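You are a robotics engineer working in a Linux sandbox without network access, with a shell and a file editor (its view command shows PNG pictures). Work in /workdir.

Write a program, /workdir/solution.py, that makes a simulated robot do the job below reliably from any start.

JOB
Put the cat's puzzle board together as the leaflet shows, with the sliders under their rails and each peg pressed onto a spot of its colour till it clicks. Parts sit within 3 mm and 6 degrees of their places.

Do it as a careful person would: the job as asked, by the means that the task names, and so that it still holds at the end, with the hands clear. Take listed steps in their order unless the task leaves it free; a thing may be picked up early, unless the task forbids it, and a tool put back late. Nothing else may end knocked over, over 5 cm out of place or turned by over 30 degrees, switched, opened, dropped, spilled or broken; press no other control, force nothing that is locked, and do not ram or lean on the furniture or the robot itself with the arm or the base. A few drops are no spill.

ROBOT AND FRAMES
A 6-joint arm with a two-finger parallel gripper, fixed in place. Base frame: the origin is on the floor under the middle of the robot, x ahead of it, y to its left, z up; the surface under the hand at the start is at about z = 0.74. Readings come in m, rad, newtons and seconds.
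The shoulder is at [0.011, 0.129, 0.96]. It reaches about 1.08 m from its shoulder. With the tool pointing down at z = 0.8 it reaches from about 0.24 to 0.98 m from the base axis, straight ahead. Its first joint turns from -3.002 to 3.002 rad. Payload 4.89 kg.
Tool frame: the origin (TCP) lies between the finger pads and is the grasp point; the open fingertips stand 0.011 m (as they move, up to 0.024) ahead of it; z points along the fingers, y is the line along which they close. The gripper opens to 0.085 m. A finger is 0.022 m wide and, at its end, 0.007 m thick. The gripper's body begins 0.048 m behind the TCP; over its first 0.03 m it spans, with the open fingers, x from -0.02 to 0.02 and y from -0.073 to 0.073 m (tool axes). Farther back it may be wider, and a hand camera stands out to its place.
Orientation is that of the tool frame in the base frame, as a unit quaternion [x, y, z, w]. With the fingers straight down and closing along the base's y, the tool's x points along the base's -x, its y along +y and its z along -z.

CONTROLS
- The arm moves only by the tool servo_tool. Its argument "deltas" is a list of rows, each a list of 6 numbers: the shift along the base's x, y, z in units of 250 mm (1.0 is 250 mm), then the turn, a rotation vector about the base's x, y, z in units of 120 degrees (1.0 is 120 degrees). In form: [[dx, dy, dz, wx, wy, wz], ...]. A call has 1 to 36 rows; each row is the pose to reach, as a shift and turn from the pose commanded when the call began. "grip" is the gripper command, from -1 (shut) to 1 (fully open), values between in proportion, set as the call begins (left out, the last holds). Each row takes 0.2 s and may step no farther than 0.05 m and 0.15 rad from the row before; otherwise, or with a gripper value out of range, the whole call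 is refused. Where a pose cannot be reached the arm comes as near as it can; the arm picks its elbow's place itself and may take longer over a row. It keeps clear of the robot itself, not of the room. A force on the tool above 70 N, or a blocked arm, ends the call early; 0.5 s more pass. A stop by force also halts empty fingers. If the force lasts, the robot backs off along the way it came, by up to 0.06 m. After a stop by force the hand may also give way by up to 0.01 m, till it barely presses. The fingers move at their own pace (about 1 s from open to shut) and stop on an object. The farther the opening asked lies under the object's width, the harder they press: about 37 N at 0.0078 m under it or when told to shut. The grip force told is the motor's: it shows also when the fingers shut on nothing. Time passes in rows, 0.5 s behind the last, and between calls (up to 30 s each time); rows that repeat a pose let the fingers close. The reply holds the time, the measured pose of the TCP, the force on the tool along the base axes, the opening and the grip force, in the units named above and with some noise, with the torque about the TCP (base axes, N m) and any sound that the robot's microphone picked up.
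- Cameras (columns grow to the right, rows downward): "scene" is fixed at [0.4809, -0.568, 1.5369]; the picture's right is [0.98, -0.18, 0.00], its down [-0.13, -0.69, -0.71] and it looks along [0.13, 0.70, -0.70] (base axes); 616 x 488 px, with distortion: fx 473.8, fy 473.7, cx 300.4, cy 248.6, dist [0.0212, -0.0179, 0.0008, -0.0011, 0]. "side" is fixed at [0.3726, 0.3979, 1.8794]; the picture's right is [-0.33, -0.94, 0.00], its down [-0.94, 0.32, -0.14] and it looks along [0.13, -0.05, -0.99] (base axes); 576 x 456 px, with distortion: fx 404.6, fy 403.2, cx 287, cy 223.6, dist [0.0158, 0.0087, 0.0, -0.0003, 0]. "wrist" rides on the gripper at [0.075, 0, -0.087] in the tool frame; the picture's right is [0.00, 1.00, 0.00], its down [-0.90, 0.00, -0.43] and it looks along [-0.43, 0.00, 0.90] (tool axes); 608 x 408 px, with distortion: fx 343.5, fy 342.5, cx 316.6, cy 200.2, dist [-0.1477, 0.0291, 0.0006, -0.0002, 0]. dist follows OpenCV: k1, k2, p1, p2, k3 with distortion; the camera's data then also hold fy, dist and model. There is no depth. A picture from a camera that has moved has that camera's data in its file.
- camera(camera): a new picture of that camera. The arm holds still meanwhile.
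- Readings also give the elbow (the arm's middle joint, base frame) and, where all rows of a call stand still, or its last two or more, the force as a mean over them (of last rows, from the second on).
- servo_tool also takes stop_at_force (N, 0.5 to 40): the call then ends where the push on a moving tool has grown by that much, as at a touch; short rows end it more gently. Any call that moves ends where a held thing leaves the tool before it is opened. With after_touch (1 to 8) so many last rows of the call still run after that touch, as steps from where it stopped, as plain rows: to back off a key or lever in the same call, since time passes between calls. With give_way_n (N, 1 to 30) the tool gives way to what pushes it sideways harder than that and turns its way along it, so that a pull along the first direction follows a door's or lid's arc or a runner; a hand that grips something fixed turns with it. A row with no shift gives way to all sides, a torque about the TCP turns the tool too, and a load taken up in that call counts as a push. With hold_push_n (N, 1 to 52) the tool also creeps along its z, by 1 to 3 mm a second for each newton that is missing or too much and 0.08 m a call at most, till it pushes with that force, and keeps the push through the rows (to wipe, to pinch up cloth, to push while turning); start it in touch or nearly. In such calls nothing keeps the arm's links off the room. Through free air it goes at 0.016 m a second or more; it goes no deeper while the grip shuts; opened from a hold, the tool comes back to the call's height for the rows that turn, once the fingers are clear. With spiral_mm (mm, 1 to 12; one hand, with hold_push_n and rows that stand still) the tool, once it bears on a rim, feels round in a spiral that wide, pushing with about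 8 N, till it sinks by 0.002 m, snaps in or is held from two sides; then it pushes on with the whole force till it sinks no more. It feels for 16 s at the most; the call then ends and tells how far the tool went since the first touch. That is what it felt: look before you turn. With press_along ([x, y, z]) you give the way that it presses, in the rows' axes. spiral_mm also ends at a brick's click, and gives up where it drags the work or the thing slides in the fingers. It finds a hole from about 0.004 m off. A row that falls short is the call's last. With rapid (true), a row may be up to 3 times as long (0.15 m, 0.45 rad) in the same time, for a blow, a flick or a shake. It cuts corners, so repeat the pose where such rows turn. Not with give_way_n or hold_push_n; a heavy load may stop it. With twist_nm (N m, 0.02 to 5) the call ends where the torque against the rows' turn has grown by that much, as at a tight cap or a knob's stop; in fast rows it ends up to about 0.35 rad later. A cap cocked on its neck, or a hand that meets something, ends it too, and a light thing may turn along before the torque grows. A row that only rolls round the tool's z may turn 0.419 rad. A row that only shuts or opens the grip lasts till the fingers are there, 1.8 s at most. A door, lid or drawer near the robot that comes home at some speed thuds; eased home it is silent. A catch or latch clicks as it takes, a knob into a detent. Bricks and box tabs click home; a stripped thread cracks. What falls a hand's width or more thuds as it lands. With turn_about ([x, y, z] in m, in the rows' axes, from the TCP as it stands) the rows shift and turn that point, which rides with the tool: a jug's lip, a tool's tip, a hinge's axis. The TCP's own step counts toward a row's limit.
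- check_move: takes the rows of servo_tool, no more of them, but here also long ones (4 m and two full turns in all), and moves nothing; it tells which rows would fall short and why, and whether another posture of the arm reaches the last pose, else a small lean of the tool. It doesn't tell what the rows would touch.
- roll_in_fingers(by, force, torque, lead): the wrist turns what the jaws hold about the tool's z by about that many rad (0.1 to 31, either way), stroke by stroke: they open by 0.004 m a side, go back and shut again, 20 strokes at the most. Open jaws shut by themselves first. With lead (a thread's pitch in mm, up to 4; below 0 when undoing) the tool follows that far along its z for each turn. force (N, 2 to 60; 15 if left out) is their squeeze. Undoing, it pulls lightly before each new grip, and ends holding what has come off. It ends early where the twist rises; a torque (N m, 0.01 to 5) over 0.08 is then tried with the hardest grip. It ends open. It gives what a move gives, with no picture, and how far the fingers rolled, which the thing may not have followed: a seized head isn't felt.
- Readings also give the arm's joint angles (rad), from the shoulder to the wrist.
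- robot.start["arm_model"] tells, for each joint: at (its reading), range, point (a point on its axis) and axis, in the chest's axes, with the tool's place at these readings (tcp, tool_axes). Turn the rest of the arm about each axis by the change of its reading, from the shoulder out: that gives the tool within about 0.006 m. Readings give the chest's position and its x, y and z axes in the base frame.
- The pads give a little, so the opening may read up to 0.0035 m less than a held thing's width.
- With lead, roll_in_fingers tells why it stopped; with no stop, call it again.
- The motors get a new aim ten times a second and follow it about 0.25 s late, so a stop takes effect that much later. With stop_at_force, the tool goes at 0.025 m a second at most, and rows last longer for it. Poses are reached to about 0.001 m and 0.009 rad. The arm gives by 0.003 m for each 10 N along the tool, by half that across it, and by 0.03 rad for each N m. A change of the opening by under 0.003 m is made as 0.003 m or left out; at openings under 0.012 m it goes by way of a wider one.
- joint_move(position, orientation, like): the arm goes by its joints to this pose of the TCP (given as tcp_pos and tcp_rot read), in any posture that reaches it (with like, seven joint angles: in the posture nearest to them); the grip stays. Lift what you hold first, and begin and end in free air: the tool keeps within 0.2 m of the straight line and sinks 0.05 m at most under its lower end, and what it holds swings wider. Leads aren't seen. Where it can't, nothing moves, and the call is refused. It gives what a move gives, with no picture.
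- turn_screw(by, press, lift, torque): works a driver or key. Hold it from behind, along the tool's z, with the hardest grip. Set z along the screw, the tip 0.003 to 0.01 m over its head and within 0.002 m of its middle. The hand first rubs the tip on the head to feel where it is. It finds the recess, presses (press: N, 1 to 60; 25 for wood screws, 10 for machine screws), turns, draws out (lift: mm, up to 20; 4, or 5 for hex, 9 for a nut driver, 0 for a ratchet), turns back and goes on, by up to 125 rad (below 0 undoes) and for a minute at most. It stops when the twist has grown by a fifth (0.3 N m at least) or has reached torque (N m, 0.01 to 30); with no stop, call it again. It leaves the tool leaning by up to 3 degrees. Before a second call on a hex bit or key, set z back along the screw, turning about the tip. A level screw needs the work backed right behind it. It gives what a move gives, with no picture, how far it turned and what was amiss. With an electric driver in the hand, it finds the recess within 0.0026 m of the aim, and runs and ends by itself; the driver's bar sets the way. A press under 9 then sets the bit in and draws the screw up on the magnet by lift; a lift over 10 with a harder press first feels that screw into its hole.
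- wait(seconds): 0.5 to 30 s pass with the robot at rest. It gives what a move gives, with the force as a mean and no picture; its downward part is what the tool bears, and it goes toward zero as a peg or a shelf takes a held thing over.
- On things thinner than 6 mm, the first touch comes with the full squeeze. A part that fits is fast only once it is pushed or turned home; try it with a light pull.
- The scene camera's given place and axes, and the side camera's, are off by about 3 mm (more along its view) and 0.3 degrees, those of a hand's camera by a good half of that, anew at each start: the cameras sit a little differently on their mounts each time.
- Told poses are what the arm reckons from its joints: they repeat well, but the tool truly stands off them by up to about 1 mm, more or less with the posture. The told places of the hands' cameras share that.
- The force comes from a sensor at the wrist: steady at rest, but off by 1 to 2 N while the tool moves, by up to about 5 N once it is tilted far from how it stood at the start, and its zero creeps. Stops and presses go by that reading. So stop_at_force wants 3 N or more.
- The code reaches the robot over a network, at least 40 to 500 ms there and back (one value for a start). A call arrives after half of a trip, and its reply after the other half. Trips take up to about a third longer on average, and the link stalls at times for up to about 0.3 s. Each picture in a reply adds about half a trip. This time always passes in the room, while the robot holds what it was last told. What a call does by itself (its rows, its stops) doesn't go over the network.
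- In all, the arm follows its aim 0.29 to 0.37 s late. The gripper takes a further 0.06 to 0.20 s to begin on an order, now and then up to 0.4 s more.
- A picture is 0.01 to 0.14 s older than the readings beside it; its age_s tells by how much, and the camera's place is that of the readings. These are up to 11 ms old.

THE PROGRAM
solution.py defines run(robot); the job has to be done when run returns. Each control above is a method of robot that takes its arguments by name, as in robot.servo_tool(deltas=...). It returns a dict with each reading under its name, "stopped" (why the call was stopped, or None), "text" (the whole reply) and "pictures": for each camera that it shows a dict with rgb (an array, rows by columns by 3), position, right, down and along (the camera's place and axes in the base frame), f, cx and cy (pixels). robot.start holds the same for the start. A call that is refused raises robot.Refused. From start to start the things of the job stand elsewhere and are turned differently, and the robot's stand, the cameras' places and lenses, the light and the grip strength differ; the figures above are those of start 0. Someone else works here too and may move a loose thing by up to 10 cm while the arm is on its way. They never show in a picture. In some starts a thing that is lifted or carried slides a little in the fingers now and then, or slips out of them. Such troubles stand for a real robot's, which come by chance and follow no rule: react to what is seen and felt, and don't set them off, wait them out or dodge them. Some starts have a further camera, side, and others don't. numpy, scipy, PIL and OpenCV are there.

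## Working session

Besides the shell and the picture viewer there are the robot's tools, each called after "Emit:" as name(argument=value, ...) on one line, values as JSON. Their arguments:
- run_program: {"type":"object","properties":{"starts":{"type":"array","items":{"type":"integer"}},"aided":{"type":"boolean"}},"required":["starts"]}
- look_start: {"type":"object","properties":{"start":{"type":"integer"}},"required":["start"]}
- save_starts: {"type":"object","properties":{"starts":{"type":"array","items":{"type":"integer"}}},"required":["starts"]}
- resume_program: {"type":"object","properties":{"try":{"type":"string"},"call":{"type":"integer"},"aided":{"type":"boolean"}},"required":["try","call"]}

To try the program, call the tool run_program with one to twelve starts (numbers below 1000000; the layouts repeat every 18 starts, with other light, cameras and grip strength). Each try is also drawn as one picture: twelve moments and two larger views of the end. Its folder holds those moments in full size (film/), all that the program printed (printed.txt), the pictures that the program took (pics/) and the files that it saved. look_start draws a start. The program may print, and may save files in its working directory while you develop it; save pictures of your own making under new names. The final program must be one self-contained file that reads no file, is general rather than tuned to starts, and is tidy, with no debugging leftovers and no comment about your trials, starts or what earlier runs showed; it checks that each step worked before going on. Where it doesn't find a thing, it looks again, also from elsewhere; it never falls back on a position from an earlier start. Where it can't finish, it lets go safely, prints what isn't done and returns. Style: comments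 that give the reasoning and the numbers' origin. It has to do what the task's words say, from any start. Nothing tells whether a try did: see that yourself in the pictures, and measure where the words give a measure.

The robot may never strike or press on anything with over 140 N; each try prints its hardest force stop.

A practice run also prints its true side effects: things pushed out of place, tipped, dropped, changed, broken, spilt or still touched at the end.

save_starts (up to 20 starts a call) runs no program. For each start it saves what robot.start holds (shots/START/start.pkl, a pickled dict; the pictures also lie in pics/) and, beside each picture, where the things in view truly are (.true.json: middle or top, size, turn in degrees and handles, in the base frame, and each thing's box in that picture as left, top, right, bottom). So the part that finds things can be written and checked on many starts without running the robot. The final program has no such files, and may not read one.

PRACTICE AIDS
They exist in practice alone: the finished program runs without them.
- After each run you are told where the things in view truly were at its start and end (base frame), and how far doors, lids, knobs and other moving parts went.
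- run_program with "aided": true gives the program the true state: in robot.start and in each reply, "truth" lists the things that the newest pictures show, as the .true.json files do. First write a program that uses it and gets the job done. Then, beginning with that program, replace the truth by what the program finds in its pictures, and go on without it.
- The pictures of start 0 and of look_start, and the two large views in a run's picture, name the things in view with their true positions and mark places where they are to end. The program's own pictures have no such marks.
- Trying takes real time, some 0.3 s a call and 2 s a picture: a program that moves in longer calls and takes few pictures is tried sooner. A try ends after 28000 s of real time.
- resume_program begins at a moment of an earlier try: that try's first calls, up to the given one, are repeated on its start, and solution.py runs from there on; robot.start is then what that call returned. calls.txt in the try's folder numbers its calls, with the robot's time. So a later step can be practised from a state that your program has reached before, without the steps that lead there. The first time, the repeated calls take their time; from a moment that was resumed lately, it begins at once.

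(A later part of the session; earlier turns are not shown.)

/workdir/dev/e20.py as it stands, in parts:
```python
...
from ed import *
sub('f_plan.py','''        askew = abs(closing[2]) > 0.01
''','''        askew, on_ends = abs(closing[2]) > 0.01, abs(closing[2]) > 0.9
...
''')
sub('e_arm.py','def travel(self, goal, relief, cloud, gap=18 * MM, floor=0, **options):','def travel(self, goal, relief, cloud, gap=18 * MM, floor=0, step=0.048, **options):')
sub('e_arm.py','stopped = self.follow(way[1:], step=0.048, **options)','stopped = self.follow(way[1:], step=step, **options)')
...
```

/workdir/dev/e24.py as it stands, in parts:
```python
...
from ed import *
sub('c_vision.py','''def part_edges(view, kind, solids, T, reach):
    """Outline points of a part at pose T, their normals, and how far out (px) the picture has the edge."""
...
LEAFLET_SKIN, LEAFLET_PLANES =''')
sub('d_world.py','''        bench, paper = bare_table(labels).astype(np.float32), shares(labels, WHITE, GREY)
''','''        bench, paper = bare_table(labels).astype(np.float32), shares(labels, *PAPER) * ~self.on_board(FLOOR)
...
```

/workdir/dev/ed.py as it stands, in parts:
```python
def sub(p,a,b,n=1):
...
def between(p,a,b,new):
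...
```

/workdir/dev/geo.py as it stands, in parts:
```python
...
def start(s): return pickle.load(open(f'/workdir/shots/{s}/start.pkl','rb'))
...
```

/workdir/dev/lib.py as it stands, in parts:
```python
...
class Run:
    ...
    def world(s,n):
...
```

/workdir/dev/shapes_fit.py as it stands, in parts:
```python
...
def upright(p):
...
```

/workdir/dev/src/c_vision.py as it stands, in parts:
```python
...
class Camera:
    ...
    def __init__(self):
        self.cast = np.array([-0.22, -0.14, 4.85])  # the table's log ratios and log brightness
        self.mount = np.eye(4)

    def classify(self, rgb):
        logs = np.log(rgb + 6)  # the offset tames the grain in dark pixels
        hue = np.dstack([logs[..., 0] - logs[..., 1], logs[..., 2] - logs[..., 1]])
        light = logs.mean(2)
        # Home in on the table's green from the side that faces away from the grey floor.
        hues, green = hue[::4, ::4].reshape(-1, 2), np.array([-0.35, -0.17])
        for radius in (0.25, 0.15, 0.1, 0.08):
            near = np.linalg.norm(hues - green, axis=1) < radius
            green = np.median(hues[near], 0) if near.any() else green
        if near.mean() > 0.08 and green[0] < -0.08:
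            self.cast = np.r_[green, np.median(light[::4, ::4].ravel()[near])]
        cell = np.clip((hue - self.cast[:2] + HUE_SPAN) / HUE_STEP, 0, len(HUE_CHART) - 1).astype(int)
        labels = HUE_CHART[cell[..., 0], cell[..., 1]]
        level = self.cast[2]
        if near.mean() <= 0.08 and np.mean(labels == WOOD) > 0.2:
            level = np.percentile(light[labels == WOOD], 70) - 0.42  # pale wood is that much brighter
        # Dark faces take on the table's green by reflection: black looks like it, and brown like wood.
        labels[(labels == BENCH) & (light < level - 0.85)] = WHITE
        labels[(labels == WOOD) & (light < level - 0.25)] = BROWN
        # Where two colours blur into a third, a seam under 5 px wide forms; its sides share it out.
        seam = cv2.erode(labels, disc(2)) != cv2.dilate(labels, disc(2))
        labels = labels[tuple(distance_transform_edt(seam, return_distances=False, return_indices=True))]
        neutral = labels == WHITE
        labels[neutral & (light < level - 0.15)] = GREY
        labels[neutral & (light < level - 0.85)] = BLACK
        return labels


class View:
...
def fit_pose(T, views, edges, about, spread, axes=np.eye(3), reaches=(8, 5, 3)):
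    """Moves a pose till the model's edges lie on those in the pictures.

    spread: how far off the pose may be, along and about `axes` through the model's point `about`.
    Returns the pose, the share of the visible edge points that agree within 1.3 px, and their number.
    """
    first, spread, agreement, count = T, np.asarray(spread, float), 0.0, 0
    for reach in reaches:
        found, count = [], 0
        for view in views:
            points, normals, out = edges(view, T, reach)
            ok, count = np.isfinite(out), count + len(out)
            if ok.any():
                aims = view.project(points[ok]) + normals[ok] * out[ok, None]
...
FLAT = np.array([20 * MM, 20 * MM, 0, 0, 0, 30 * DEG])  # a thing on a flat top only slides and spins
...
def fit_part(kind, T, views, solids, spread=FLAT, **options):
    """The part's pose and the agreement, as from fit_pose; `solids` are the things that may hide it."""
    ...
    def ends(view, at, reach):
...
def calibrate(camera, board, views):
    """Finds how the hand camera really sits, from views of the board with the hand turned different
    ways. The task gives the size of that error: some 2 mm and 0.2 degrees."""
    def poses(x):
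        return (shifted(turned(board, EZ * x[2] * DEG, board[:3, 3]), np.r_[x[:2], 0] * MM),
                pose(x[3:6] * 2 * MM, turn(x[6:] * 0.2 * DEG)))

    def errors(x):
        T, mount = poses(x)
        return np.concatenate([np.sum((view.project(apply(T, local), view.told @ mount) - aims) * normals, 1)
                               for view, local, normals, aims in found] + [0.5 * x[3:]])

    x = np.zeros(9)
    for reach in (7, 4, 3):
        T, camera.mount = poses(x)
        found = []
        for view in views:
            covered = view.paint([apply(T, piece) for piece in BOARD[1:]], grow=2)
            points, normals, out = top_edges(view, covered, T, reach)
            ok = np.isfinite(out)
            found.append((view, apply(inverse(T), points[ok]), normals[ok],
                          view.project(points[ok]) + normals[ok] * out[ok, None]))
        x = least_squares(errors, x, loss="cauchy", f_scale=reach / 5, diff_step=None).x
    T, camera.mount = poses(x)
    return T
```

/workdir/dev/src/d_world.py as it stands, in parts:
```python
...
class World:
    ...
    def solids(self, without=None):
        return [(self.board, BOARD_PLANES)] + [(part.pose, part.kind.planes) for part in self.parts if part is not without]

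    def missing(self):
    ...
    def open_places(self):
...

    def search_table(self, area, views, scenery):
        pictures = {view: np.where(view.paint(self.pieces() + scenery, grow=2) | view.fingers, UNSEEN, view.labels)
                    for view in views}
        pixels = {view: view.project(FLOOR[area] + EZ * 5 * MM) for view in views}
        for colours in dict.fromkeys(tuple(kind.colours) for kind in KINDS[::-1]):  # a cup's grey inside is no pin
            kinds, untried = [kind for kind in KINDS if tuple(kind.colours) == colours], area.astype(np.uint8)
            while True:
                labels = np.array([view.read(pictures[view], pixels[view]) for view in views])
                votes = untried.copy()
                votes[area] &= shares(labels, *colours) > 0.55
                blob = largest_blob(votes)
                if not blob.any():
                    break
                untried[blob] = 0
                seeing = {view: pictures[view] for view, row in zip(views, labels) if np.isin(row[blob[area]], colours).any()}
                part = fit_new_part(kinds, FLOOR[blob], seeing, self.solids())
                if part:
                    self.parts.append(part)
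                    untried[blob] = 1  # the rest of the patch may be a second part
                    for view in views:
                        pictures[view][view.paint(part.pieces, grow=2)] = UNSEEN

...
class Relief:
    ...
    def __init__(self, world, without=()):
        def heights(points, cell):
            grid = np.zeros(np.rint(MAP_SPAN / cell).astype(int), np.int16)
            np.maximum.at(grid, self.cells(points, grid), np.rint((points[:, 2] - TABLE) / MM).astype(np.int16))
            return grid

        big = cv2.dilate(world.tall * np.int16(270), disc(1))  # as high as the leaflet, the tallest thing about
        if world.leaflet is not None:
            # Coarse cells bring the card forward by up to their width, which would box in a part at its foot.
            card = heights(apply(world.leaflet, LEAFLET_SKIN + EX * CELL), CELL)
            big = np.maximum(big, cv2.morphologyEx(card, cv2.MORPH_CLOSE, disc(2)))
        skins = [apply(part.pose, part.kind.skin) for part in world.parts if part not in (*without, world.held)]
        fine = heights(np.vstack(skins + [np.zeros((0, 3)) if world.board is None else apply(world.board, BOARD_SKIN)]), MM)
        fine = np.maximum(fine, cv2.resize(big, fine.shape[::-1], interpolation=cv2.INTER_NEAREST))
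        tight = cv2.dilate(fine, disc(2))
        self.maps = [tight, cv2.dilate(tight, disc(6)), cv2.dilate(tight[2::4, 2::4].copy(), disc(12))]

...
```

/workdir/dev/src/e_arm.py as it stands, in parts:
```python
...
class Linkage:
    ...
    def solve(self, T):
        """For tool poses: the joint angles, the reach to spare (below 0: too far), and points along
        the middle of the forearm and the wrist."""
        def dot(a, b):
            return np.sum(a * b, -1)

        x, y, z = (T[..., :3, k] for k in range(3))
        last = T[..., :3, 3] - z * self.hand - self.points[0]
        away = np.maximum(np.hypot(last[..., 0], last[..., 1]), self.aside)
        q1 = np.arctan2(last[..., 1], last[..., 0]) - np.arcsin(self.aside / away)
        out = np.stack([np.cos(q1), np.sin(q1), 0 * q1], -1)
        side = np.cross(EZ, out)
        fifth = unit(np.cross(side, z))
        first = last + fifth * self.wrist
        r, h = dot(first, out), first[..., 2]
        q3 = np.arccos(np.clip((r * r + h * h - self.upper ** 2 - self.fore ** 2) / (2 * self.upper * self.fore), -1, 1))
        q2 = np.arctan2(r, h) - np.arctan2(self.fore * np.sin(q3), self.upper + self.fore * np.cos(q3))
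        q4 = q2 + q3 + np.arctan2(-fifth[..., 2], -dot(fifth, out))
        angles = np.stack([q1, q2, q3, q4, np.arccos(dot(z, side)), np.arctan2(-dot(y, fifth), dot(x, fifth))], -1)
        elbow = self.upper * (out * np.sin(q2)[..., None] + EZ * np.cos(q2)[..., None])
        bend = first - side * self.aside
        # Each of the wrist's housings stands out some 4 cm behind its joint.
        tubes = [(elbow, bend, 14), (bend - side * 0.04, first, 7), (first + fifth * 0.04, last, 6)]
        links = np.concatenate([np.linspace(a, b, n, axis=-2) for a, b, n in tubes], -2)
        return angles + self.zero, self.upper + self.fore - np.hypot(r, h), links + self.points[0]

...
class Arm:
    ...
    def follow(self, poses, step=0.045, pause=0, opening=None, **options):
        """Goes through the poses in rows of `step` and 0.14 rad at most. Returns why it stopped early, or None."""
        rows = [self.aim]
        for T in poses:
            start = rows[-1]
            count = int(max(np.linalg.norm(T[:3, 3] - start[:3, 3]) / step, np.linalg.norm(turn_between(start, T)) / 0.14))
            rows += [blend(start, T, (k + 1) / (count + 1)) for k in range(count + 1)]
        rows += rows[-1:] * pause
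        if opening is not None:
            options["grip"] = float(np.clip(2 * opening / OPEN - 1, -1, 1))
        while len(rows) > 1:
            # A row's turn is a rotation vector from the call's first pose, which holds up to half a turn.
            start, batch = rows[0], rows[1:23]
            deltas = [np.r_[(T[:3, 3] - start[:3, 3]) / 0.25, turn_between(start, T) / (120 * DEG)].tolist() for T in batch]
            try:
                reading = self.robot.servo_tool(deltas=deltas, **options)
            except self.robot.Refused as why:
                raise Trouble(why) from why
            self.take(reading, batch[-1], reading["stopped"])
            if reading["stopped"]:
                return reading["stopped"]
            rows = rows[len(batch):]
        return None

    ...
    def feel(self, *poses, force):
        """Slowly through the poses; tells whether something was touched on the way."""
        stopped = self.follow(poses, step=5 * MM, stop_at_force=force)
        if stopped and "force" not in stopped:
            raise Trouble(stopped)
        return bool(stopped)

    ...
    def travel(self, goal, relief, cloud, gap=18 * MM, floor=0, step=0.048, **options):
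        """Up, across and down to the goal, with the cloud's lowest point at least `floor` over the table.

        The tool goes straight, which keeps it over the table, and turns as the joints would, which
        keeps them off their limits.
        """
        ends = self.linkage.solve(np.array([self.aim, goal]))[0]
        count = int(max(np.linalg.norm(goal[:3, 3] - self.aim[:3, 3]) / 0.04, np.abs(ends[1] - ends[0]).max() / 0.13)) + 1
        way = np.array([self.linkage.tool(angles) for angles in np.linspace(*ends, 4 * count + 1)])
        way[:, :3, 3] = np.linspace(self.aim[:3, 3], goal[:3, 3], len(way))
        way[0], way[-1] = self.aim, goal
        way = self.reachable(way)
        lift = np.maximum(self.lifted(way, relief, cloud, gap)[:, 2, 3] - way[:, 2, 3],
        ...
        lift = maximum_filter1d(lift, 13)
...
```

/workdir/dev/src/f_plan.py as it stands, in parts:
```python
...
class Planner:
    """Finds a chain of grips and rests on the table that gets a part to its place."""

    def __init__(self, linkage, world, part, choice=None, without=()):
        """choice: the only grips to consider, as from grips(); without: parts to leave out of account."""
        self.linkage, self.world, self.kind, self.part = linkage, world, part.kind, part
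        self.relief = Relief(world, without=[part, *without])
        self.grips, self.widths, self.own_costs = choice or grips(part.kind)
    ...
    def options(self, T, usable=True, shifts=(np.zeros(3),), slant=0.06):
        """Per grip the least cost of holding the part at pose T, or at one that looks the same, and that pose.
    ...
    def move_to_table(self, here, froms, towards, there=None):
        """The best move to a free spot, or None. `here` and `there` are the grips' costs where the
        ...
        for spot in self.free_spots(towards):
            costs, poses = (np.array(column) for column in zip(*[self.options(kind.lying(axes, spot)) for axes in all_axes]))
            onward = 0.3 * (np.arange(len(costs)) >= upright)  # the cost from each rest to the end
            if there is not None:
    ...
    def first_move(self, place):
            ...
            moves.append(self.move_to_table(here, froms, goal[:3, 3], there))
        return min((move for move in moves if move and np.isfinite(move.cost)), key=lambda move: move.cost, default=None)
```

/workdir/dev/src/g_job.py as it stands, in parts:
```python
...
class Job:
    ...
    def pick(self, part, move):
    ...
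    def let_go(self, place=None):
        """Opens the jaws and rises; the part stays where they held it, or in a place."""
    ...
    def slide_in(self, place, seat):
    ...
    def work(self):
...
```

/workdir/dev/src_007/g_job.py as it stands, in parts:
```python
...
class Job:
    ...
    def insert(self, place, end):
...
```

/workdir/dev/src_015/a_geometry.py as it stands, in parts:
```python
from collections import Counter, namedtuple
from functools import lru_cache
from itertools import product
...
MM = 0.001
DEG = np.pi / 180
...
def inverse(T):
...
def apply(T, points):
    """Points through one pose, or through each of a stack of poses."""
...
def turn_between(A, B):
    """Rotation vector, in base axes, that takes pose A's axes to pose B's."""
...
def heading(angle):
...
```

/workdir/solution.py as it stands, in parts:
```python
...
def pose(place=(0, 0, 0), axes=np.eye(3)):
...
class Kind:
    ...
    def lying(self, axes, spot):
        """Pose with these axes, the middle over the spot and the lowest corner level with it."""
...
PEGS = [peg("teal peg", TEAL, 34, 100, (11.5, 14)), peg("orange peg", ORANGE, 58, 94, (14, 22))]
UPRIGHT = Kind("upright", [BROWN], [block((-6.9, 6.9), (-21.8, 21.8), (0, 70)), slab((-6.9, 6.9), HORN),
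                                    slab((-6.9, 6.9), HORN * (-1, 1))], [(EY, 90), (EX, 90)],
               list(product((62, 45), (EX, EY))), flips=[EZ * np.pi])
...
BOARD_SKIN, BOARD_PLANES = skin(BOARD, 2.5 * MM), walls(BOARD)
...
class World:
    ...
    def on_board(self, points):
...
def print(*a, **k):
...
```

```bash
cd /workdir/dev; cat -n src/g_job.py | sed -n 1,230p
```

```text
     1	
     2	
     3	# ---------------------------------------------------------------- the job
     4	
     5	DOWN = np.diag([-1.0, 1, -1])  # fingers straight down, camera on the robot's side
     6	OVERHEAD = TABLE + 0.34  # the tool's height for surveys: above the leaflet and anything else on a table
     7	OVER_PARTS = 0.1  # the empty hand travels this high, so it clears even an upright that someone has moved
     8	SLIDE = 24 * MM  # a part may slide down by about a pad's width (22 mm) in the jaws before it falls out
     9	CARRY_GAP = SLIDE + 8 * MM
    10	# Shifts in the board's frame at which a part is tried again. Under a firm push a peg's mouth finds its stud
    11	# from about 1 mm off, and a drum has 1.2 mm of play at each end between its uprights.
    12	PEG_HOPS = [heading(angle * DEG) * radius * MM for radius, first in ((1.3, 0), (2.4, 30)) for angle in range(first, 360, 60)]
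    13	DRUM_HOPS = [EX * shift * MM for shift in (1.5, -1.5, 3, -3)]
    14	ROUNDS = 25  # moves and second looks allowed for each place; without setbacks it takes one to three
    15	
    16	
    17	class Job:
    18	    def __init__(self, robot):
    19	        self.robot, self.arm, self.world, self.camera = robot, Arm(robot), World(), Camera()
    20	        self.hold = None  # the held part's pose in the tool frame
    21	        self.empty = 0  # at a smaller opening than this the jaws have lost it
    22	        self.doubt = None  # where something has gone wrong and needs a second look
    23	        self.looks = 0  # second looks so far
    24	        self.trying = None  # the tool's pose for the grip or the release that is under way
    25	
    26	    # ------------------------------------------------------------ looking
    27	
    28	    def cloud(self):
    29	        """Points on all that moves with the tool; empty jaws open fully on the way, to clear the camera's view."""
    30	        held = self.world.held
    31	        if held:
    32	            return np.vstack([hand_cloud(self.arm.opening), apply(self.hold, held.kind.skin[::3])])
    33	        return hand_cloud(self.arm.opening, OPEN)
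    34	
    35	    def picture_from(self, goal, relief):
    36	        """Travels to a pose, or to as near above it as there is room for, and takes a picture."""
    37	        arm, held, cloud = self.arm, self.world.held, self.cloud()
    38	        # A part is carried low and at 0.1 m/s, so that it doesn't get far if it slips out.
    39	        options = {"gap": CARRY_GAP, "step": 0.021} if held else {"opening": OPEN, "floor": OVER_PARTS}
    40	        arm.travel(arm.lifted(arm.reachable(goal), relief, cloud, 15 * MM), relief, cloud, pause=1, **options)
    41	        return self.picture()
    42	
    43	    def picture(self):
    44	        arm = self.arm
    45	        view = View(self.robot.camera(camera="wrist")["pictures"]["wrist"], self.camera, arm.opening)
    46	        arm.pose = pose(arm.pose[:3, 3], view.tool[:3, :3])
    47	        arm.aim = turned(arm.aim, 0.3 * turn_between(arm.aim, arm.pose), arm.aim[:3, 3])
    48	        if self.world.held:
    49	            self.world.held.pose = view.tool @ self.hold
    50	            view.fingers |= view.paint(self.world.held.pieces, grow=3)
    51	        return view
    52	
    53	    def overview(self, middle):
    54	        """Six pictures from overhead that cover the table round a point."""
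    55	        self.arm.rise(max(OVERHEAD - self.arm.pose[2, 3], 0))
    56	        side, nothing = np.sign(self.arm.pose[1, 3] - middle[1]) or 1, Relief(World())
    57	        return [self.picture_from(pose((middle[0] + dx, middle[1] + side * dy, OVERHEAD), DOWN), nothing)
    58	                for dx, dy in ((-0.17, 0.33), (-0.17, 0), (-0.17, -0.33), (0.03, -0.33), (0.03, 0), (0.03, 0.33))]
    59	
    60	    def look_round(self, point, distance=0.32, rolls=(-85, 0, 85)):
    61	        """Pictures of a point from several sides: the camera swings round as the tool rolls."""
    62	        relief = Relief(self.world)
    63	        goals = [pose(point - axes @ (LENS + distance * LENS_AXES[:, 2]), axes)
    64	                 for axes in (turn(EZ * roll * DEG) @ DOWN for roll in rolls)]
    65	        last_joint = self.arm.linkage.solve(np.array([self.arm.aim, goals[0], goals[-1]]))[0][:, 5]
    66	        order = 1 if abs(last_joint[1] - last_joint[0]) < abs(last_joint[2] - last_joint[0]) else -1
    67	        return [self.picture_from(goal, relief) for goal in goals[::order]]
    68	
    69	    def survey(self):
    70	        """Finds the board, the table and the parts, and calibrates the hand camera on the board."""
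    71	        fixed = [View(picture, Camera()) for name, picture in self.robot.start["pictures"].items() if name != "wrist"]
    72	        guess = find_board(fixed) if fixed else None
    73	        middles = [np.array([0.75, y]) for y in (0, 0.4, -0.4)]  # three sweeps cover all that the arm reaches
    74	        for middle in middles if guess is None else [guess[:3, 3]] + middles:
    75	            self.camera.mount = np.eye(4)
    76	            world = self.world = World()
    77	            views = self.overview(middle)
    78	            world.board = find_board(views)
    79	            if world.board is None:
    80	                continue
    81	            world.map_table(views)
    82	            close = self.look_round(world.board[:3, 3])
    83	            rough = fit_board(world.board, close, [], reaches=(12, 8, 5))[0]
    84	            world.board = calibrate(self.camera, rough, views + close)
    85	            note("survey", "", world.board, fit_board(world.board, close, [])[1], *self.camera.mount[:3, 3] / MM)
    86	            if fit_board(world.board, close, [])[1] > 0.7:
    87	                world.find_leaflet(views)  # more exactly, now that the camera is calibrated
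    88	                world.search(views + close)
    89	                return
    90	        raise Trouble("the board is nowhere to be seen")
    91	
    92	    def look_again(self):
    93	        """After a setback: looks at the board, frees the hand, looks round where it happened and, for what
    94	        is still missing, further afield. Each time the camera stands a little differently."""
    95	        arm, world = self.arm, self.world
    96	        self.looks += 1
    97	        swing = np.sin(2.4 * self.looks)  # steps by the golden angle never repeat
    98	        rolls = np.array([-85, 0, 85]) + 25 * swing
    99	        if world.held and arm.opening < self.empty:
   100	            world.parts.remove(world.held)
   101	            world.held = None
   102	        if world.held:
   103	            self.draw_off_board()
   104	        arm.rise(np.clip(TABLE + 0.2 - arm.pose[2, 3], 0, 0.1))
   105	        try:
   106	            world.review_board(self.look_round(world.board[:3, 3], rolls=rolls))
   107	        except Trouble:
   108	            world.review_board(self.overview(world.board[:3, 3]))
   109	        if world.held:
   110	            self.put_aside()
   111	        views = self.look_round(np.r_[self.doubt[:2], TABLE], rolls=rolls)
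   112	        if world.on_board(self.doubt):
   113	            world.review_board(views)
   114	        world.update(views)
   115	        if world.missing():
   116	            views = self.overview(world.board[:3, 3] + (0.05 * swing, 0.15 * swing, 0))
   117	            world.find_leaflet(views)
   118	            world.update(views)
   119	        self.doubt = None
   120	
   121	    # ------------------------------------------------------------ taking and setting down
   122	
   123	    def pick(self, part, move):
   124	        arm, world = self.arm, self.world
   125	        part.pose = move.start
   126	        tool = part.pose @ move.grip
   127	        world.update([self.picture_from(shifted(tool, -BACK * tool[:3, 2]), Relief(world))])
   128	        if part not in world.parts or np.linalg.norm(part.pose[:3, 3] - move.start[:3, 3]) > 8 * MM:
   129	            raise Trouble(f"the {part.kind.name} is no longer where it was")
   130	        note("pick", part.kind.name, part.pose @ move.grip, tool)
   131	        tool, opening = part.pose @ move.grip, min(move.width + PLAY, OPEN)
   132	        if Relief(world, without=[part]).headroom(apply(tool, hand_cloud(opening)), Relief.TIGHT) < -MM:
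   133	            raise Trouble(f"something is in the way of the {part.kind.name}")
   134	        arm.set_jaws(opening)
   135	        relief, cloud = Relief(world), hand_cloud(opening)
   136	        arm.travel(arm.lifted(shifted(tool, EZ * 5 * MM), relief, cloud, 6 * MM), relief, cloud, gap=6 * MM)
   137	        if arm.feel(tool, force=7) and arm.pose[2, 3] > tool[2, 3] + 2.5 * MM:
   138	            raise Trouble(f"the fingers met something on the way to the {part.kind.name}")
   139	        # About half of the full squeeze spares the cup's thin wall, and keeps a peg held by its ends from shooting out.
   140	        on_ends = part.kind in PEGS and abs(move.grip[2, 1]) > 0.9
   141	        asked = move.width - 4 * MM if part.kind is CUP else part.kind.height - 4 * MM if on_ends else 0
   142	        self.empty = max(asked + MM, 0.6 * move.width - 3 * MM)
   143	        arm.set_jaws(asked)
   144	        if not self.empty < arm.opening < move.width + 3 * MM:
   145	            arm.set_jaws(opening)
   146	            raise Trouble(f"the jaws didn't get the {part.kind.name}")
   147	        world.held, self.hold = part, inverse(arm.pose) @ part.pose
   148	        self.hold[1, 3] = inverse(move.grip)[1, 3]  # the jaws draw the part into their middle
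   149	
   150	    def draw_off_board(self):
   151	        """Over the board, lifts the held part the first bit by feel: were it fast, the board would come with it."""
   152	        arm, world, part = self.arm, self.world, self.world.held
   153	        part.pose = arm.pose @ self.hold
   154	        if not world.on_board(part.middle):
   155	            return
   156	        arm.ease()
   157	        start = arm.aim
   158	        if arm.feel(arm.reachable(shifted(start, EZ * 20 * MM)), force=4):
   159	            arm.move(start)
   160	            self.let_go(next((place for place in world.open_places() if part.kind in PEGS and place.kind is part.kind and
   161	                              np.linalg.norm((world.board @ place.pose - part.pose)[:3, 3]) < 8 * MM), None))
   162	            if not part.place:  # it may have slid in the jaws, so only new pictures can tell where it is
   163	                world.parts.remove(part)
   164	            raise Trouble(f"the {part.kind.name} is fast to the board")
   165	
   166	    def carry(self, T):
   167	        """Brings the held part over pose T and looks at what is below; returns that view."""
   168	        arm, world, part = self.arm, self.world, self.world.held
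   169	        view = self.picture_from(shifted(T @ inverse(self.hold), EZ * HOVER), Relief(world))
   170	        if arm.opening < self.empty:
   171	            raise Trouble(f"the {part.kind.name} has slipped out")
   172	        if world.on_board(T[:3, 3]):
   173	            world.track_board([view])
   174	        world.update([view])
   175	        return view
   176	
   177	    def let_go(self, place=None):
   178	        """Opens the jaws and rises; the part stays where they held it, or in a place."""
   179	        arm, world, part = self.arm, self.world, self.world.held
   180	        part.pose, part.place = world.board @ place.pose if place else arm.pose @ self.hold, place
   181	        world.held = None
   182	        arm.set_jaws(min(arm.opening + PLAY + 2 * MM, OPEN))
   183	        arm.rise(25 * MM)
   184	
   185	    def set_down(self, T):
   186	        arm, part = self.arm, self.world.held
   187	        self.carry(T)
   188	        if Relief(self.world).headroom(apply(T, part.kind.skin), Relief.TIGHT) < -2 * MM:
   189	            raise Trouble("the free spot has been taken")
   190	        # However the part may have shifted in the jaws, it or the fingers touch the table before they open.
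   191	        tool = T @ inverse(self.hold)
   192	        room = apply(tool, hand_cloud(arm.opening))[:, 2].min() - TABLE
   193	        arm.feel(shifted(tool, -EZ * (room + 4 * MM)), force=5)
   194	        note("down", "", arm.pose, tool)
   195	        self.let_go()
   196	        part.pose = T
   197	        if part.kind.squat and T[2, 2] > 0.7:
   198	            part.pose = part.kind.lying(turn(swing_to(T[:3, 2], EZ)) @ T[:3, :3], np.r_[part.middle[:2], TABLE])
   199	
   200	    def put_aside(self):
   201	        """Sets the held part down, so that it can be looked at and taken afresh."""
   202	        part = self.world.held
   203	        planner = Planner(self.arm.linkage, self.world, part, (inverse(self.hold)[None], np.array([self.arm.opening]), 0))
   204	        move = planner.move_to_table(0, [part.pose], part.middle)
   205	        if move is None:
   206	            raise Trouble(f"there is no room to set the {part.kind.name} down")
   207	        self.set_down(move.end)
   208	
   209	    # ------------------------------------------------------------ putting in
   210	
   211	    def tool_for(self, seat, offset):
   212	        """The tool's pose that has the held part this far from its seat, both given in the board's frame."""
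   213	        return self.world.board @ shifted(seat, offset) @ inverse(self.hold)
   214	
   215	    def slide_in(self, place, seat):
   216	        arm, world, part = self.arm, self.world, self.world.held
   217	        if not world.in_track(part):
   218	            self.carry(world.board @ shifted(seat, place.way))
   219	            if not arm.feel(self.tool_for(seat, place.way - EZ * 5 * MM), force=4):
   220	                raise Trouble("the slider doesn't come down on the board")
   221	        # It bears on the board now, which tells how it really sits in the jaws.
   222	        offset = apply(inverse(world.board), (arm.pose @ self.hold)[:3, 3]) - seat[:3, 3]
   223	        note("touch", offset / MM)
   224	        self.hold = inverse(arm.pose) @ shifted(arm.pose @ self.hold, -EZ * offset[2])
   225	        # It goes in half way up the 1.5 mm of play that it has under the rails.
   226	        float_ = EZ * 0.7 * MM
   227	        arm.follow([self.tool_for(seat, offset * EX + float_)])
   228	        goal = self.tool_for(seat, float_)
   229	        arm.feel(goal, force=6)
   230	        note("slid", "", arm.pose, goal)
```

```bash
cd /workdir/dev; cat -n src/g_job.py | sed -n 231,440p
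```

```text
   231	        self.let_go(place if np.linalg.norm(arm.pose[:3, 3] - goal[:3, 3]) < 2.5 * MM else None)
   232	
   233	    def line_up(self, place, seat):
   234	        """Brings the held part over its place; returns its seat, as the last look has it.
   235	
   236	        Pegs and drums have to be true to a millimetre. Seen in one picture with what they go on, the
   237	        errors of the camera and the arm cancel.
   238	        """
   239	        world, part = self.world, self.world.held
   240	        view = self.carry(world.board @ shifted(seat, place.way))
   241	        self.arm.clicked = False
   242	        if part.kind in DRUMS:
   243	            upright = min((other for other in world.parts if other.kind is UPRIGHT and other.place),
   244	                          key=lambda other: np.linalg.norm(other.middle - view.eye[:3, 3]))
   245	            T, agreement = fit_part(UPRIGHT, upright.pose, [view], world.solids(without=upright), FLAT / 7 * (1, 1, 0, 0, 0, 0))
   246	            note("upright", "", T, upright.pose, agreement)
   247	            if agreement > 0.5:
   248	                seat = shifted(seat, (T - upright.pose)[:3, 3] @ world.board[:3, :3])
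   249	        if part.kind in PEGS + DRUMS:
   250	            T, agreement = fit_held(part.kind, part.pose, view)
   251	            shift = apply(T, part.kind.middle) - part.middle
   252	            note("held", "", T, part.pose, agreement, *shift @ view.tool[:3, :3] / MM)
   253	            if agreement < 0.55 or np.linalg.norm(shift) > 3 * MM:
   254	                raise Trouble(f"the {part.kind.name} has shifted in the jaws")
   255	            self.hold = shifted(self.hold, shift @ view.tool[:3, :3])
   256	        self.arm.move(self.tool_for(seat, place.way + EZ * HOVER))
   257	        return seat
   258	
   259	    def height(self, seat):
   260	        """How far the held part is above its seat."""
   261	        return self.arm.pose[2, 3] - self.tool_for(seat, 0 * EZ)[2, 3]
   262	
   263	    def lower(self, seat, shift=0 * EZ, force=5):
   264	        """Lowers the held part over its seat till it bears on something."""
   265	        if not self.arm.feel(self.tool_for(seat, shift - EZ * (8 * MM + force * GIVE)), force=force):
   266	            raise Trouble(f"the {self.world.held.kind.name} meets nothing at its place")
   267	        note("touch", "", self.arm.pose, self.tool_for(seat, 0 * EZ))
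   268	
   269	    def hop_in(self, seat, hops, height, force):
   270	        """Lowers the held part, here and then at each of the hops, till it gets below a height over its seat.
   271	        Dragging it round in a spiral would swing it in the jaws."""
   272	        arm, hops = self.arm, list(hops)
   273	        self.lower(seat, force=force)
   274	        while self.height(seat) > height and not arm.clicked:
   275	            if not hops:
   276	                raise Trouble(f"the {self.world.held.kind.name} doesn't find its way in")
   277	            hop, up = hops.pop(0), EZ * 5 * MM
   278	            arm.follow([shifted(arm.aim, up), self.tool_for(seat, hop + EZ * self.height(seat) + up)])
   279	            self.lower(seat, hop, force)
   280	
   281	    def hang_in(self, place, seat):
   282	        """A drum goes down between two uprights till its axle lies in their notches."""
   283	        self.hop_in(self.line_up(place, seat), DRUM_HOPS, 3 * MM, force=5)
   284	        self.let_go(place)
   285	
   286	    def sink_in(self, place, seat):
   287	        """The pin, an upright, a cup or a cover goes into its hole."""
   288	        arm, seat = self.arm, self.line_up(place, seat)
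   289	        self.lower(seat)
   290	        first, depth = self.height(seat), place.way[2]
   291	        if first > 2.5 * MM:
   292	            # It stands on the rim, or it has slid down in the jaws and is in already.
   293	            arm.push(10, spiral_mm=3)
   294	            last = self.height(seat)
   295	            note("pushed", round(last / MM, 1))
   296	            if arm.opening < self.empty:
   297	                raise Trouble(f"the {place.kind.name} has slipped out")
   298	            sunk = last < max(depth - 8 * MM, 3 * MM) or first - last > 0.6 * depth
   299	            if not (sunk or (last < SLIDE and arm.is_caught())):
   300	                raise Trouble(f"the {place.kind.name} doesn't find its way in")
   301	        self.let_go(place)
   302	
   303	    def snap_on(self, place, seat):
   304	        """A peg stands 9.5 mm high on top of its stud, and 6 mm high once its mouth is over it."""
   305	        arm, peg, seat = self.arm, self.world.held, self.line_up(place, seat)
   306	        self.hop_in(seat, PEG_HOPS, 8 * MM, force=18)
   307	        if self.height(seat) < 1.5 * MM and not arm.clicked:
   308	            raise Trouble(f"the {peg.kind.name} has missed its stud")
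   309	        # Aiming 12 mm too deep makes some 30 N; beyond that the peg only slides in the jaws.
   310	        arm.feel(shifted(arm.aim, -EZ * (self.height(seat) + 12 * MM)), force=40)
   311	        note("pressed", arm.clicked, arm.pose, self.tool_for(seat, 0 * EZ))
   312	        if arm.clicked:
   313	            self.let_go(place)
   314	        else:
   315	            self.let_go()
   316	            peg.pose = self.world.board @ place.pose
   317	            self.press(peg, place)
   318	
   319	    def press(self, peg, place):
   320	        """Presses on a peg's head with the shut fingers, which can't slide down it as the open ones do."""
   321	        arm = self.arm
   322	        axes = arm.aim[:3, :3]
   323	        tool = pose(apply(peg.pose, EZ * peg.kind.height) - axes[:, 2] * tip_lead(0), axes)
   324	        arm.move(shifted(tool, EZ * 25 * MM))
   325	        arm.set_jaws(0)
   326	        arm.feel(shifted(tool, -EZ * 5 * MM), force=6)
   327	        note("head", "", arm.pose, tool)
   328	        if arm.pose[2, 3] > tool[2, 3] - 2 * MM:  # any lower, and there is no peg under them
   329	            arm.push(52)  # the most that the robot holds; a push fit may take 45 N
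   330	        note("head pressed", arm.clicked, arm.pose, tool)
   331	        peg.place = place if arm.clicked else None
   332	        arm.rise(25 * MM)
   333	
   334	    # ------------------------------------------------------------ the steps in their order
   335	
   336	    def choose(self, place):
   337	        """The part to take next and its move. If others box it in, one of those has to go first."""
   338	        world, linkage = self.world, self.arm.linkage
   339	        loose = [part for part in world.parts if not part.place]
   340	        wanted = sorted((part for part in loose if part.kind is place.kind),
   341	                        key=lambda part: np.linalg.norm(part.middle - self.arm.pose[:3, 3]) - world.on_board(part.middle))
   342	        for part in wanted:
   343	            move = Planner(linkage, world, part).first_move(place)
   344	            if move:
   345	                return part, move
   346	        for part in wanted:
   347	            ends = np.array([part.middle, (world.board @ place.pose)[:3, 3]])
   348	            gaps = {other: np.linalg.norm(other.middle - ends, axis=1).min()
   349	                    for other in loose if other is not part and not world.in_track(other)}
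   350	            others = sorted((other for other in gaps if gaps[other] < 0.15), key=gaps.get)
   351	            # The nearest few whose absence opens a route; the last of them is certainly in the way.
   352	            count = next((n for n in range(1, len(others) + 1)
   353	                          if Planner(linkage, world, part, without=others[:n]).first_move(place)), 0)
   354	            for other in others[:count][::-1]:
   355	                move = Planner(linkage, world, other).clearing_move()
   356	                if move:
   357	                    return other, move
   358	        raise Trouble(f"no {place.kind.name} can be " + ("got at" if wanted else "found"))
   359	
   360	    def advance(self, place):
   361	        """Makes one move towards filling a place."""
   362	        world = self.world
   363	        part, move = self.choose(place)
   364	        note("move", part.kind.name, move)
   365	        kind, seat = part.kind, inverse(world.board) @ move.end
   366	        put_in = (self.slide_in if kind in SLIDERS else self.snap_on if kind in PEGS else
   367	                  self.hang_in if kind in DRUMS else self.sink_in)
   368	        self.trying = move.start @ move.grip
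   369	        self.pick(part, move)
   370	        if not world.in_track(part):
   371	            self.draw_off_board()
   372	        self.trying = move.end @ move.grip
   373	        if not move.last:
   374	            self.set_down(move.end)
   375	            return
   376	        put_in(place, seat)
   377	        views = self.look_round(part.middle, 0.19, (-50, 50))
   378	        world.track_board(views)
   379	        if part.place:
   380	            world.check_seat(part, views)
   381	        if not part.place:
   382	            raise Trouble(f"the {part.kind.name} doesn't sit in its place")
   383	
   384	    def work(self):
   385	        self.survey()
   386	        world, rounds = self.world, Counter()
   387	        if world.missing():
   388	            self.doubt = world.board[:3, 3]
   389	        while True:
   390	            place = next(iter(world.open_places()), None)
   391	            rounds[place] += 1
   392	            self.trying = None
   393	            if rounds[place] > ROUNDS:
   394	                raise Trouble("too many setbacks")
   395	            try:
   396	                if self.doubt is not None:
   397	                    self.look_again()
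   398	                elif place:
   399	                    self.advance(place)
   400	                else:
   401	                    world.review_board(self.look_round(world.board[:3, 3], 0.3))
   402	                    if not world.open_places():
   403	                        return
   404	                    self.doubt = world.board[:3, 3]
   405	            except Trouble as why:
   406	                print("Setback:", why)
   407	                self.doubt = self.arm.pose[:3, 3]
   408	                world.failed += [] if self.trying is None else [self.trying]
   409	
   410	    def leave(self):
   411	        """Ends with the jaws empty and the hand well above everything."""
   412	        arm = self.arm
   413	        if self.world.held:
   414	            try:
   415	                self.put_aside()
   416	            except Trouble:
   417	                arm.feel(shifted(arm.aim, EZ * (TABLE - arm.aim[2, 3])), force=5)
   418	                arm.set_jaws(min(arm.opening + PLAY, OPEN))
   419	        arm.rise(max(OVERHEAD - arm.pose[2, 3], 0))
   420	
   421	
   422	def run(robot):
   423	    job = Job(robot)
   424	    for stage in job.work, job.leave:
   425	        try:
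   426	            stage()
   427	        except Trouble as why:
   428	            print("Stopped:", why)
   429	    left = [place.kind.name for place in job.world.open_places()]
   430	    print("Not put in: " + ", ".join(left) if left else "The puzzle is put together.")
```

```bash
cd /workdir/dev; cp -r src src_020; ./build.sh final; cp ../solution.py before_tidy.py; cat ed.py
cat > tidy1.py <<'EOF'
import sys
sys.path.insert(0,'/workdir/dev')
from ed import *

sub('a_geometry.py', 'from collections import Counter, namedtuple\n', '''"""Puts the cat's puzzle board together, in the order of its leaflet.

Every part is known as a solid shape of one colour. The hand camera surveys the table, and the shapes
are fitted to the outlines in its pictures. For each place on the board a planner then picks a part
and a grip, and sets the part down in between where it has to be turned upright. Parts go in by feel,
and each is looked at afterwards. Whatever goes wrong raises Trouble, upon which the robot looks again
and plans anew from what it sees.

Lengths are in m and angles in rad, unless noted; a pose is a 4 x 4 matrix, in the base frame as a rule.
"""

from collections import Counter, namedtuple
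''')

# vision
sub('c_vision.py', '''        self.cast = np.array([-0.22, -0.14, 4.85])  # the table's log ratios and log brightness
''', '''        # The table's log ratios and log brightness: as in plain light, till a picture shows enough of it.
        self.cast = np.array([-0.22, -0.14, 4.85])
''')
sub('c_vision.py', '''    def classify(self, rgb):
''', '''    def classify(self, rgb):
        """A colour label for each pixel. Brightness counts from the table's, in logs: -0.85 is under half of
        it, -0.25 three quarters; those limits lie between the neighbouring colours' own readings."""
''')
sub('c_vision.py', '''        x = least_squares(errors, x, loss="cauchy", f_scale=reach / 5, diff_step=None).x''',
    '''        x = least_squares(errors, x, loss="cauchy", f_scale=reach / 5).x''')
sub('c_vision.py', '''    Returns the pose, the share of the visible edge points that agree within 1.3 px, and their number.
''', '''    reaches: how far (px) from the model's edges the real ones are sought, round by round.
    Returns the pose, the agreement (the share of the visible edge points that lie within 1.3 px, a little
    over the lens's blur) and their number. Shade and reflections cost a true pose up to a third of its
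    points, while a false one keeps under half; the callers' limits lie in between.
''')

# world
sub('d_world.py', '''        return [(self.board, BOARD_PLANES)] + [(part.pose, part.kind.planes) for part in self.parts if part is not without]
''', '''        parts = [(part.pose, part.kind.planes) for part in self.parts if part is not without]
        return [(self.board, BOARD_PLANES)] + parts
''')
sub('d_world.py', '''                seeing = {view: pictures[view] for view, row in zip(views, labels) if np.isin(row[blob[area]], colours).any()}
''', '''                seeing = {view: pictures[view] for view, row in zip(views, labels)
                          if np.isin(row[blob[area]], colours).any()}
''')
sub('d_world.py', '''        fine = heights(np.vstack(skins + [np.zeros((0, 3)) if world.board is None else apply(world.board, BOARD_SKIN)]), MM)
''', '''        skins.append(np.zeros((0, 3)) if world.board is None else apply(world.board, BOARD_SKIN))
        fine = heights(np.vstack(skins), MM)
''')
sub('d_world.py', '''    def search_table(self, area, views, scenery):
''', '''    def search_table(self, area, views, scenery):
        """Colour by colour, fits parts to the patches of the table on which most views agree."""
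''')

# arm
sub('e_arm.py', '''        q3 = np.arccos(np.clip((r * r + h * h - self.upper ** 2 - self.fore ** 2) / (2 * self.upper * self.fore), -1, 1))
''', '''        cosine = (r * r + h * h - self.upper ** 2 - self.fore ** 2) / (2 * self.upper * self.fore)
        q3 = np.arccos(np.clip(cosine, -1, 1))
''')
sub('e_arm.py', '''        """Goes through the poses in rows of `step` and 0.14 rad at most. Returns why it stopped early, or None."""
''', '''        """Goes through the poses in rows of `step` and 0.14 rad at most, just under the robot's limits.
        Returns why it stopped early, or None."""
''')
sub('e_arm.py', '''            count = int(max(np.linalg.norm(T[:3, 3] - start[:3, 3]) / step, np.linalg.norm(turn_between(start, T)) / 0.14))
''', '''            length, angle = np.linalg.norm(T[:3, 3] - start[:3, 3]), np.linalg.norm(turn_between(start, T))
            count = int(max(length / step, angle / 0.14))
''')
sub('e_arm.py', '''            deltas = [np.r_[(T[:3, 3] - start[:3, 3]) / 0.25, turn_between(start, T) / (120 * DEG)].tolist() for T in batch]
''', '''            deltas = [np.r_[(T[:3, 3] - start[:3, 3]) / 0.25, turn_between(start, T) / (120 * DEG)].tolist()
                      for T in batch]
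''')
sub('e_arm.py', '''        """Slowly through the poses; tells whether something was touched on the way."""
''', '''        """Slowly through the poses; tells whether something was touched on the way. The sensor is up to 2 N
        off while the tool moves, so 4 to 7 N is as light a touch as can be trusted."""
''')
sub('e_arm.py', '''        count = int(max(np.linalg.norm(goal[:3, 3] - self.aim[:3, 3]) / 0.04, np.abs(ends[1] - ends[0]).max() / 0.13)) + 1
''', '''        length, angle = np.linalg.norm(goal[:3, 3] - self.aim[:3, 3]), np.abs(ends[1] - ends[0]).max()
        count = int(max(length / 0.04, angle / 0.13)) + 1  # of rows, each checked at four points
''')

# plan
sub('f_plan.py', '''    """Finds a chain of grips and rests on the table that gets a part to its place."""
''', '''    """Finds a chain of grips and rests on the table that gets a part to its place.

    The costs only rank the choices: a comfortable grip costs about 0.5, one that leans far or has little
    room 1 to 2, and whatever would collide or is out of reach is infinite.
    """
''')
sub('f_plan.py', '''            costs, poses = (np.array(column) for column in zip(*[self.options(kind.lying(axes, spot)) for axes in all_axes]))
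''', '''            costs, poses = map(np.array, zip(*[self.options(kind.lying(axes, spot)) for axes in all_axes]))
''')
sub('f_plan.py', '''        return min((move for move in moves if move and np.isfinite(move.cost)), key=lambda move: move.cost, default=None)''',
'''        moves = [move for move in moves if move and np.isfinite(move.cost)]
        return min(moves, key=lambda move: move.cost, default=None)''')

# job
sub('g_job.py', '''PEG_HOPS = [heading(angle * DEG) * radius * MM for radius, first in ((1.3, 0), (2.4, 30)) for angle in range(first, 360, 60)]
''', '''PEG_HOPS = [heading(angle * DEG) * radius * MM
            for radius, first in ((1.3, 0), (2.4, 30)) for angle in range(first, 360, 60)]
''')
sub('g_job.py', '''            self.let_go(next((place for place in world.open_places() if part.kind in PEGS and place.kind is part.kind and
                              np.linalg.norm((world.board @ place.pose - part.pose)[:3, 3]) < 8 * MM), None))
''', '''            # A peg that holds fast over a stud of its colour has snapped on.
            studs = [place for place in world.open_places() if part.kind in PEGS and place.kind is part.kind and
                     np.linalg.norm((world.board @ place.pose - part.pose)[:3, 3]) < 8 * MM]
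            self.let_go(next(iter(studs), None))
''')
sub('g_job.py', '''        planner = Planner(self.arm.linkage, self.world, part, (inverse(self.hold)[None], np.array([self.arm.opening]), 0))
        move = planner.move_to_table(0, [part.pose], part.middle)
''', '''        as_held = (inverse(self.hold)[None], np.array([self.arm.opening]), 0)
        move = Planner(self.arm.linkage, self.world, part, as_held).move_to_table(0, [part.pose], part.middle)
''')
sub('g_job.py', '''            T, agreement = fit_part(UPRIGHT, upright.pose, [view], world.solids(without=upright), FLAT / 7 * (1, 1, 0, 0, 0, 0))
''', '''            spread = [3 * MM, 3 * MM, 0, 0, 0, 0]
            T, agreement = fit_part(UPRIGHT, upright.pose, [view], world.solids(without=upright), spread)
''')
sub('g_job.py', '''    def pick(self, part, move):
''', '''    def pick(self, part, move):
        """Takes a last look at the part, feels down round it and checks by the opening that the jaws have it."""
''')
sub('g_job.py', '''    def slide_in(self, place, seat):
''', '''    def slide_in(self, place, seat):
        """A slider comes down before the track's open end and goes along under the rails."""
''')
sub('g_job.py', '''    def work(self):
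''', '''    def work(self):
        """Fills the places in their order, and checks the whole board once more at the end."""
''')
EOF
python tidy1.py && ./build.sh final && awk 'length>120{print FILENAME": "FNR": "length}' ../solution.py; grep -n -i -E 'start |trial|try |run |earlier' ../solution.py | grep '#\|"""'; python -m pyflakes ../solution.py 2>&1 | head
```

```text
1789 ../solution.py
def sub(p,a,b,n=1):
    p='/workdir/dev/src/'+p
    s=open(p).read();assert s.count(a)>=1,(p,a[:60]);assert n!=1 or s.count(a)==1,(p,a[:60],s.count(a));open(p,'w').write(s.replace(a,b))
def between(p,a,b,new):
    p='/workdir/dev/src/'+p
    s=open(p).read();i=s.index(a);j=s.index(b,i);open(p,'w').write(s[:i]+new+s[j:])
1828 ../solution.py
../solution.py: 1739: 122
403:    """One picture: its colours, the camera's geometry and, for the hand camera, the tool's pose."""
667:# Maps cover all that the arm reaches ahead of it; their rows run along x, their columns along y.
1285:Move = namedtuple("Move", "cost grip width start end last")  # start and end are the part's poses
1313:        for T in self.world.failed:  # within 3 cm and 26 degrees, a try might well fail the same way again
python3.13: No module named pyflakes
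```

```bash
cd /workdir/dev; python - <<'EOF'
import sys
sys.path.insert(0,'/workdir/dev')
from ed import *
sub('g_job.py','''            wanted = ''','''            wanted = ''',n=0) if False else None
EOF
sed -n 1737,1740p ../solution.py; grep -n "1.3 px\|lens's blur" ../solution.py; python - <<'EOF'
import glob,re,numpy as np
# how well do true fits agree?  (to keep the docstring honest)
v=[]
for f in glob.glob('/workdir/runs/015_*/trace.txt'):
    for l in open(f):
        if ' judge ' in l or ' new ' in l: v.append(l.strip())
print(len(v)); print('\n'.join(v[:12]))
EOF
```

```text
        loose = [part for part in world.parts if not part.place]
        wanted = sorted((part for part in loose if part.kind is place.kind),
                        key=lambda part: np.linalg.norm(part.middle - self.arm.pose[:3, 3]) - world.on_board(part.middle))
        for part in wanted:
567:    Returns the pose, the agreement (the share of the visible edge points that lie within 1.3 px, a little
568:    over the lens's blur) and their number. Shade and reflections cost a true pose up to a third of its
1923
# new upright at [958.7 454.9 740. ] tilt 0 0.99 0.97 1.0
# new cover at [1026.4 -228.5  740. ] tilt 0 0.9 0.99 1.0
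# new cover at [ 831.8 -238.5  740. ] tilt 0 0.91 0.99 1.0
# new upright at [902.4 324.4 740. ] tilt 0 0.97 0.96 1.0
# new upright at [677.1 199.5 740. ] tilt 0 0.9 0.97 1.0
# new upright at [1046.6 -586.2  761.8] tilt 90 0.36 0.9 1.0
# new upright at [ 997.8 -586.2  761.8] tilt 90 0.31 0.84 1.0
# new cup at [569.6 161.7 740. ] tilt 0 0.7 0.83 1.0
# new cup at [767.9 347.2 740. ] tilt 0 0.93 0.93 1.0
# new cup at [ 532.3 -133.3  763. ] tilt 90 0.24 1.0 1.0
# new cup at [ 663.7 -592.2  763. ] tilt 90 0.2 0.39 1.0
# new cup at [531.6 148.3 763. ] tilt 90 0.28 1.0 0.0
```

```bash
cd /workdir/dev; python - <<'EOF'
import sys
sys.path.insert(0,'/workdir/dev')
from ed import *
sub('g_job.py','''        wanted = sorted((part for part in loose if part.kind is place.kind),
                        key=lambda part: np.linalg.norm(part.middle - self.arm.pose[:3, 3]) - world.on_board(part.middle))
''','''        # The nearest first; but one that has fallen on the board is in the way there, so it goes before all.
        wanted = [part for part in loose if part.kind is place.kind]
        wanted.sort(key=lambda part: np.linalg.norm(part.middle - self.arm.pose[:3, 3]) - world.on_board(part.middle))
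''')
EOF
./build.sh final; awk 'length>120{print FILENAME": "FNR": "length}' ../solution.py; grep -c 'note' ../solution.py; grep -n 'note\|truth\|open(' ../solution.py; python -c "
import sys; sys.path.insert(0,'/workdir'); import solution; print('ok')"; cp -r src src_021; cat debug.py | head -60; cat rep.py
```

```text
1829 ../solution.py
1
9:Lengths are in m and angles in rad, unless noted; a pose is a 4 x 4 matrix, in the base frame as a rule.
ok


# ======== development only ========
import pickle as _pk
np.set_printoptions(precision=1, suppress=True, linewidth=200)
_LOG = []
_print = print


def print(*a, **k):
    if str(a[0]).startswith(("Stopped", "Not put", "The puzzle")):
        _print(*a, **k)
    with open("trace.txt", "a") as f:
        _print(*a, **k, file=f)


_STATE = {"t": 0, "n": 0, "job": None, "truth": {}}
_tilt = lambda T, s=-1: round(float(np.degrees(np.arccos(np.clip(s * T[2, 2], -1, 1)))))


def note(tag, what="", A=None, B=None, *more):
    r = lambda ms: [round(float(m), 2) for m in ms]
    if isinstance(A, Move):
        print(f"\n== {what} t={_STATE['t']} call {_STATE['n']} cost {A.cost:.1f} w {A.width*1000:.0f} tilt {_tilt(A.start@A.grip)}>{_tilt(A.end@A.grip)} last {A.last} at {np.round(A.start[:3,3]*1000)}")
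    elif A is not None and np.ndim(B) == 2:
        print(f"  # {tag} {what} d={(A[:3,3]-B[:3,3])*1000} r={np.degrees(turn_between(B,A))}", *r(more))
    elif A is not None:
        print(f"  # {tag} {what} at {A[:3,3]*1000} tilt {_tilt(A,1)}", *r((B,) + more))
    else:
        print("  #", tag, what)


def _same(kind, t):
    return all(x in t["name"] for x in kind.name.split()) and not (kind is CUP and "cover" in t["name"])


class _Spy:
    def __init__(s, r):
        s.r, s.start, s.Refused = r, r.start, r.Refused

    def __getattr__(s, name):
        f = getattr(s.r, name)

        def call(**k):
            try:
                r = f(**k)
            except s.r.Refused as e:
                print("  REFUSED", e)
                raise
            _STATE["n"] += 1
            j = _STATE["job"]
            if name == "camera":
                w = j.world
                _LOG.append(dict(n=_STATE["n"], cam=k["camera"], opening=j.arm.opening, truth=r.get("truth"), board=w.board, mount=j.camera.mount,
                                 leaflet=w.leaflet, parts=[(KINDS.index(p.kind), p.pose, PLACES.index(p.place) if p.place else None) for p in w.parts],
                                 held=(KINDS.index(w.held.kind), j.hold) if w.held else None, held_i=w.parts.index(w.held) if w.held else None))
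                _pk.dump(_LOG, open("log.pkl", "wb"))
                _pk.dump((np.packbits(w.table), np.packbits(w.tall)), open("maps.pkl", "wb"))
                print(f"  {_STATE['n']} picture")
                if w.held and r.get("truth"):
import os,sys,glob,re
for d in sorted(glob.glob(f'/workdir/runs/{sys.argv[1]}_start*'),key=lambda d:int(d.split('start')[1])):
    L=[l for f in ('/trace.txt','/printed.txt') if os.path.exists(d+f) for l in open(d+f).read().splitlines()]
    ts=[l for l in L if ' t=' in l]
    print('##',d.split('/')[-1],'moves',sum(l.startswith('==') for l in L),re.search(r't=\S+',ts[-1])[0] if ts else '', 'snaps',sum('heard: snap' in l for l in L),'heads',sum('# head pressed' in l for l in L))
    cur='';n='';last=None
    for l in L:
        if l.startswith('=='): cur=l.split(' t=')[0][3:]
        m=re.match(r'  (\d+) ',l)
        if m: n=m[1]
        if l.startswith(('Setback','Stopped','Not put','The puzzle','Trace','  REFUSED')) or 'Error' in l: 
            if (cur,l)!=last: print('   ',n,cur,'|',l[:150].replace('Setback: ',''))
            last=(cur,l)
```

```bash
cd /workdir/dev; grep -n -A2 "over the lens's blur" src/c_vision.py; python - <<'EOF'
import sys
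sys.path.insert(0,'/workdir/dev')
from ed import *
sub('c_vision.py',"points, while a false one keeps under half; the callers' limits lie in between.","points, while a false one seldom keeps half; the callers' limits lie in between.")
EOF
./build.sh final; md5sum ../solution.py
```

```text
213:    over the lens's blur) and their number. Shade and reflections cost a true pose up to a third of its
214-    points, while a false one keeps under half; the callers' limits lie in between.
215-    """
1829 ../solution.py
1518cccc5e0b817831933c9651832e8b  ../solution.py
```

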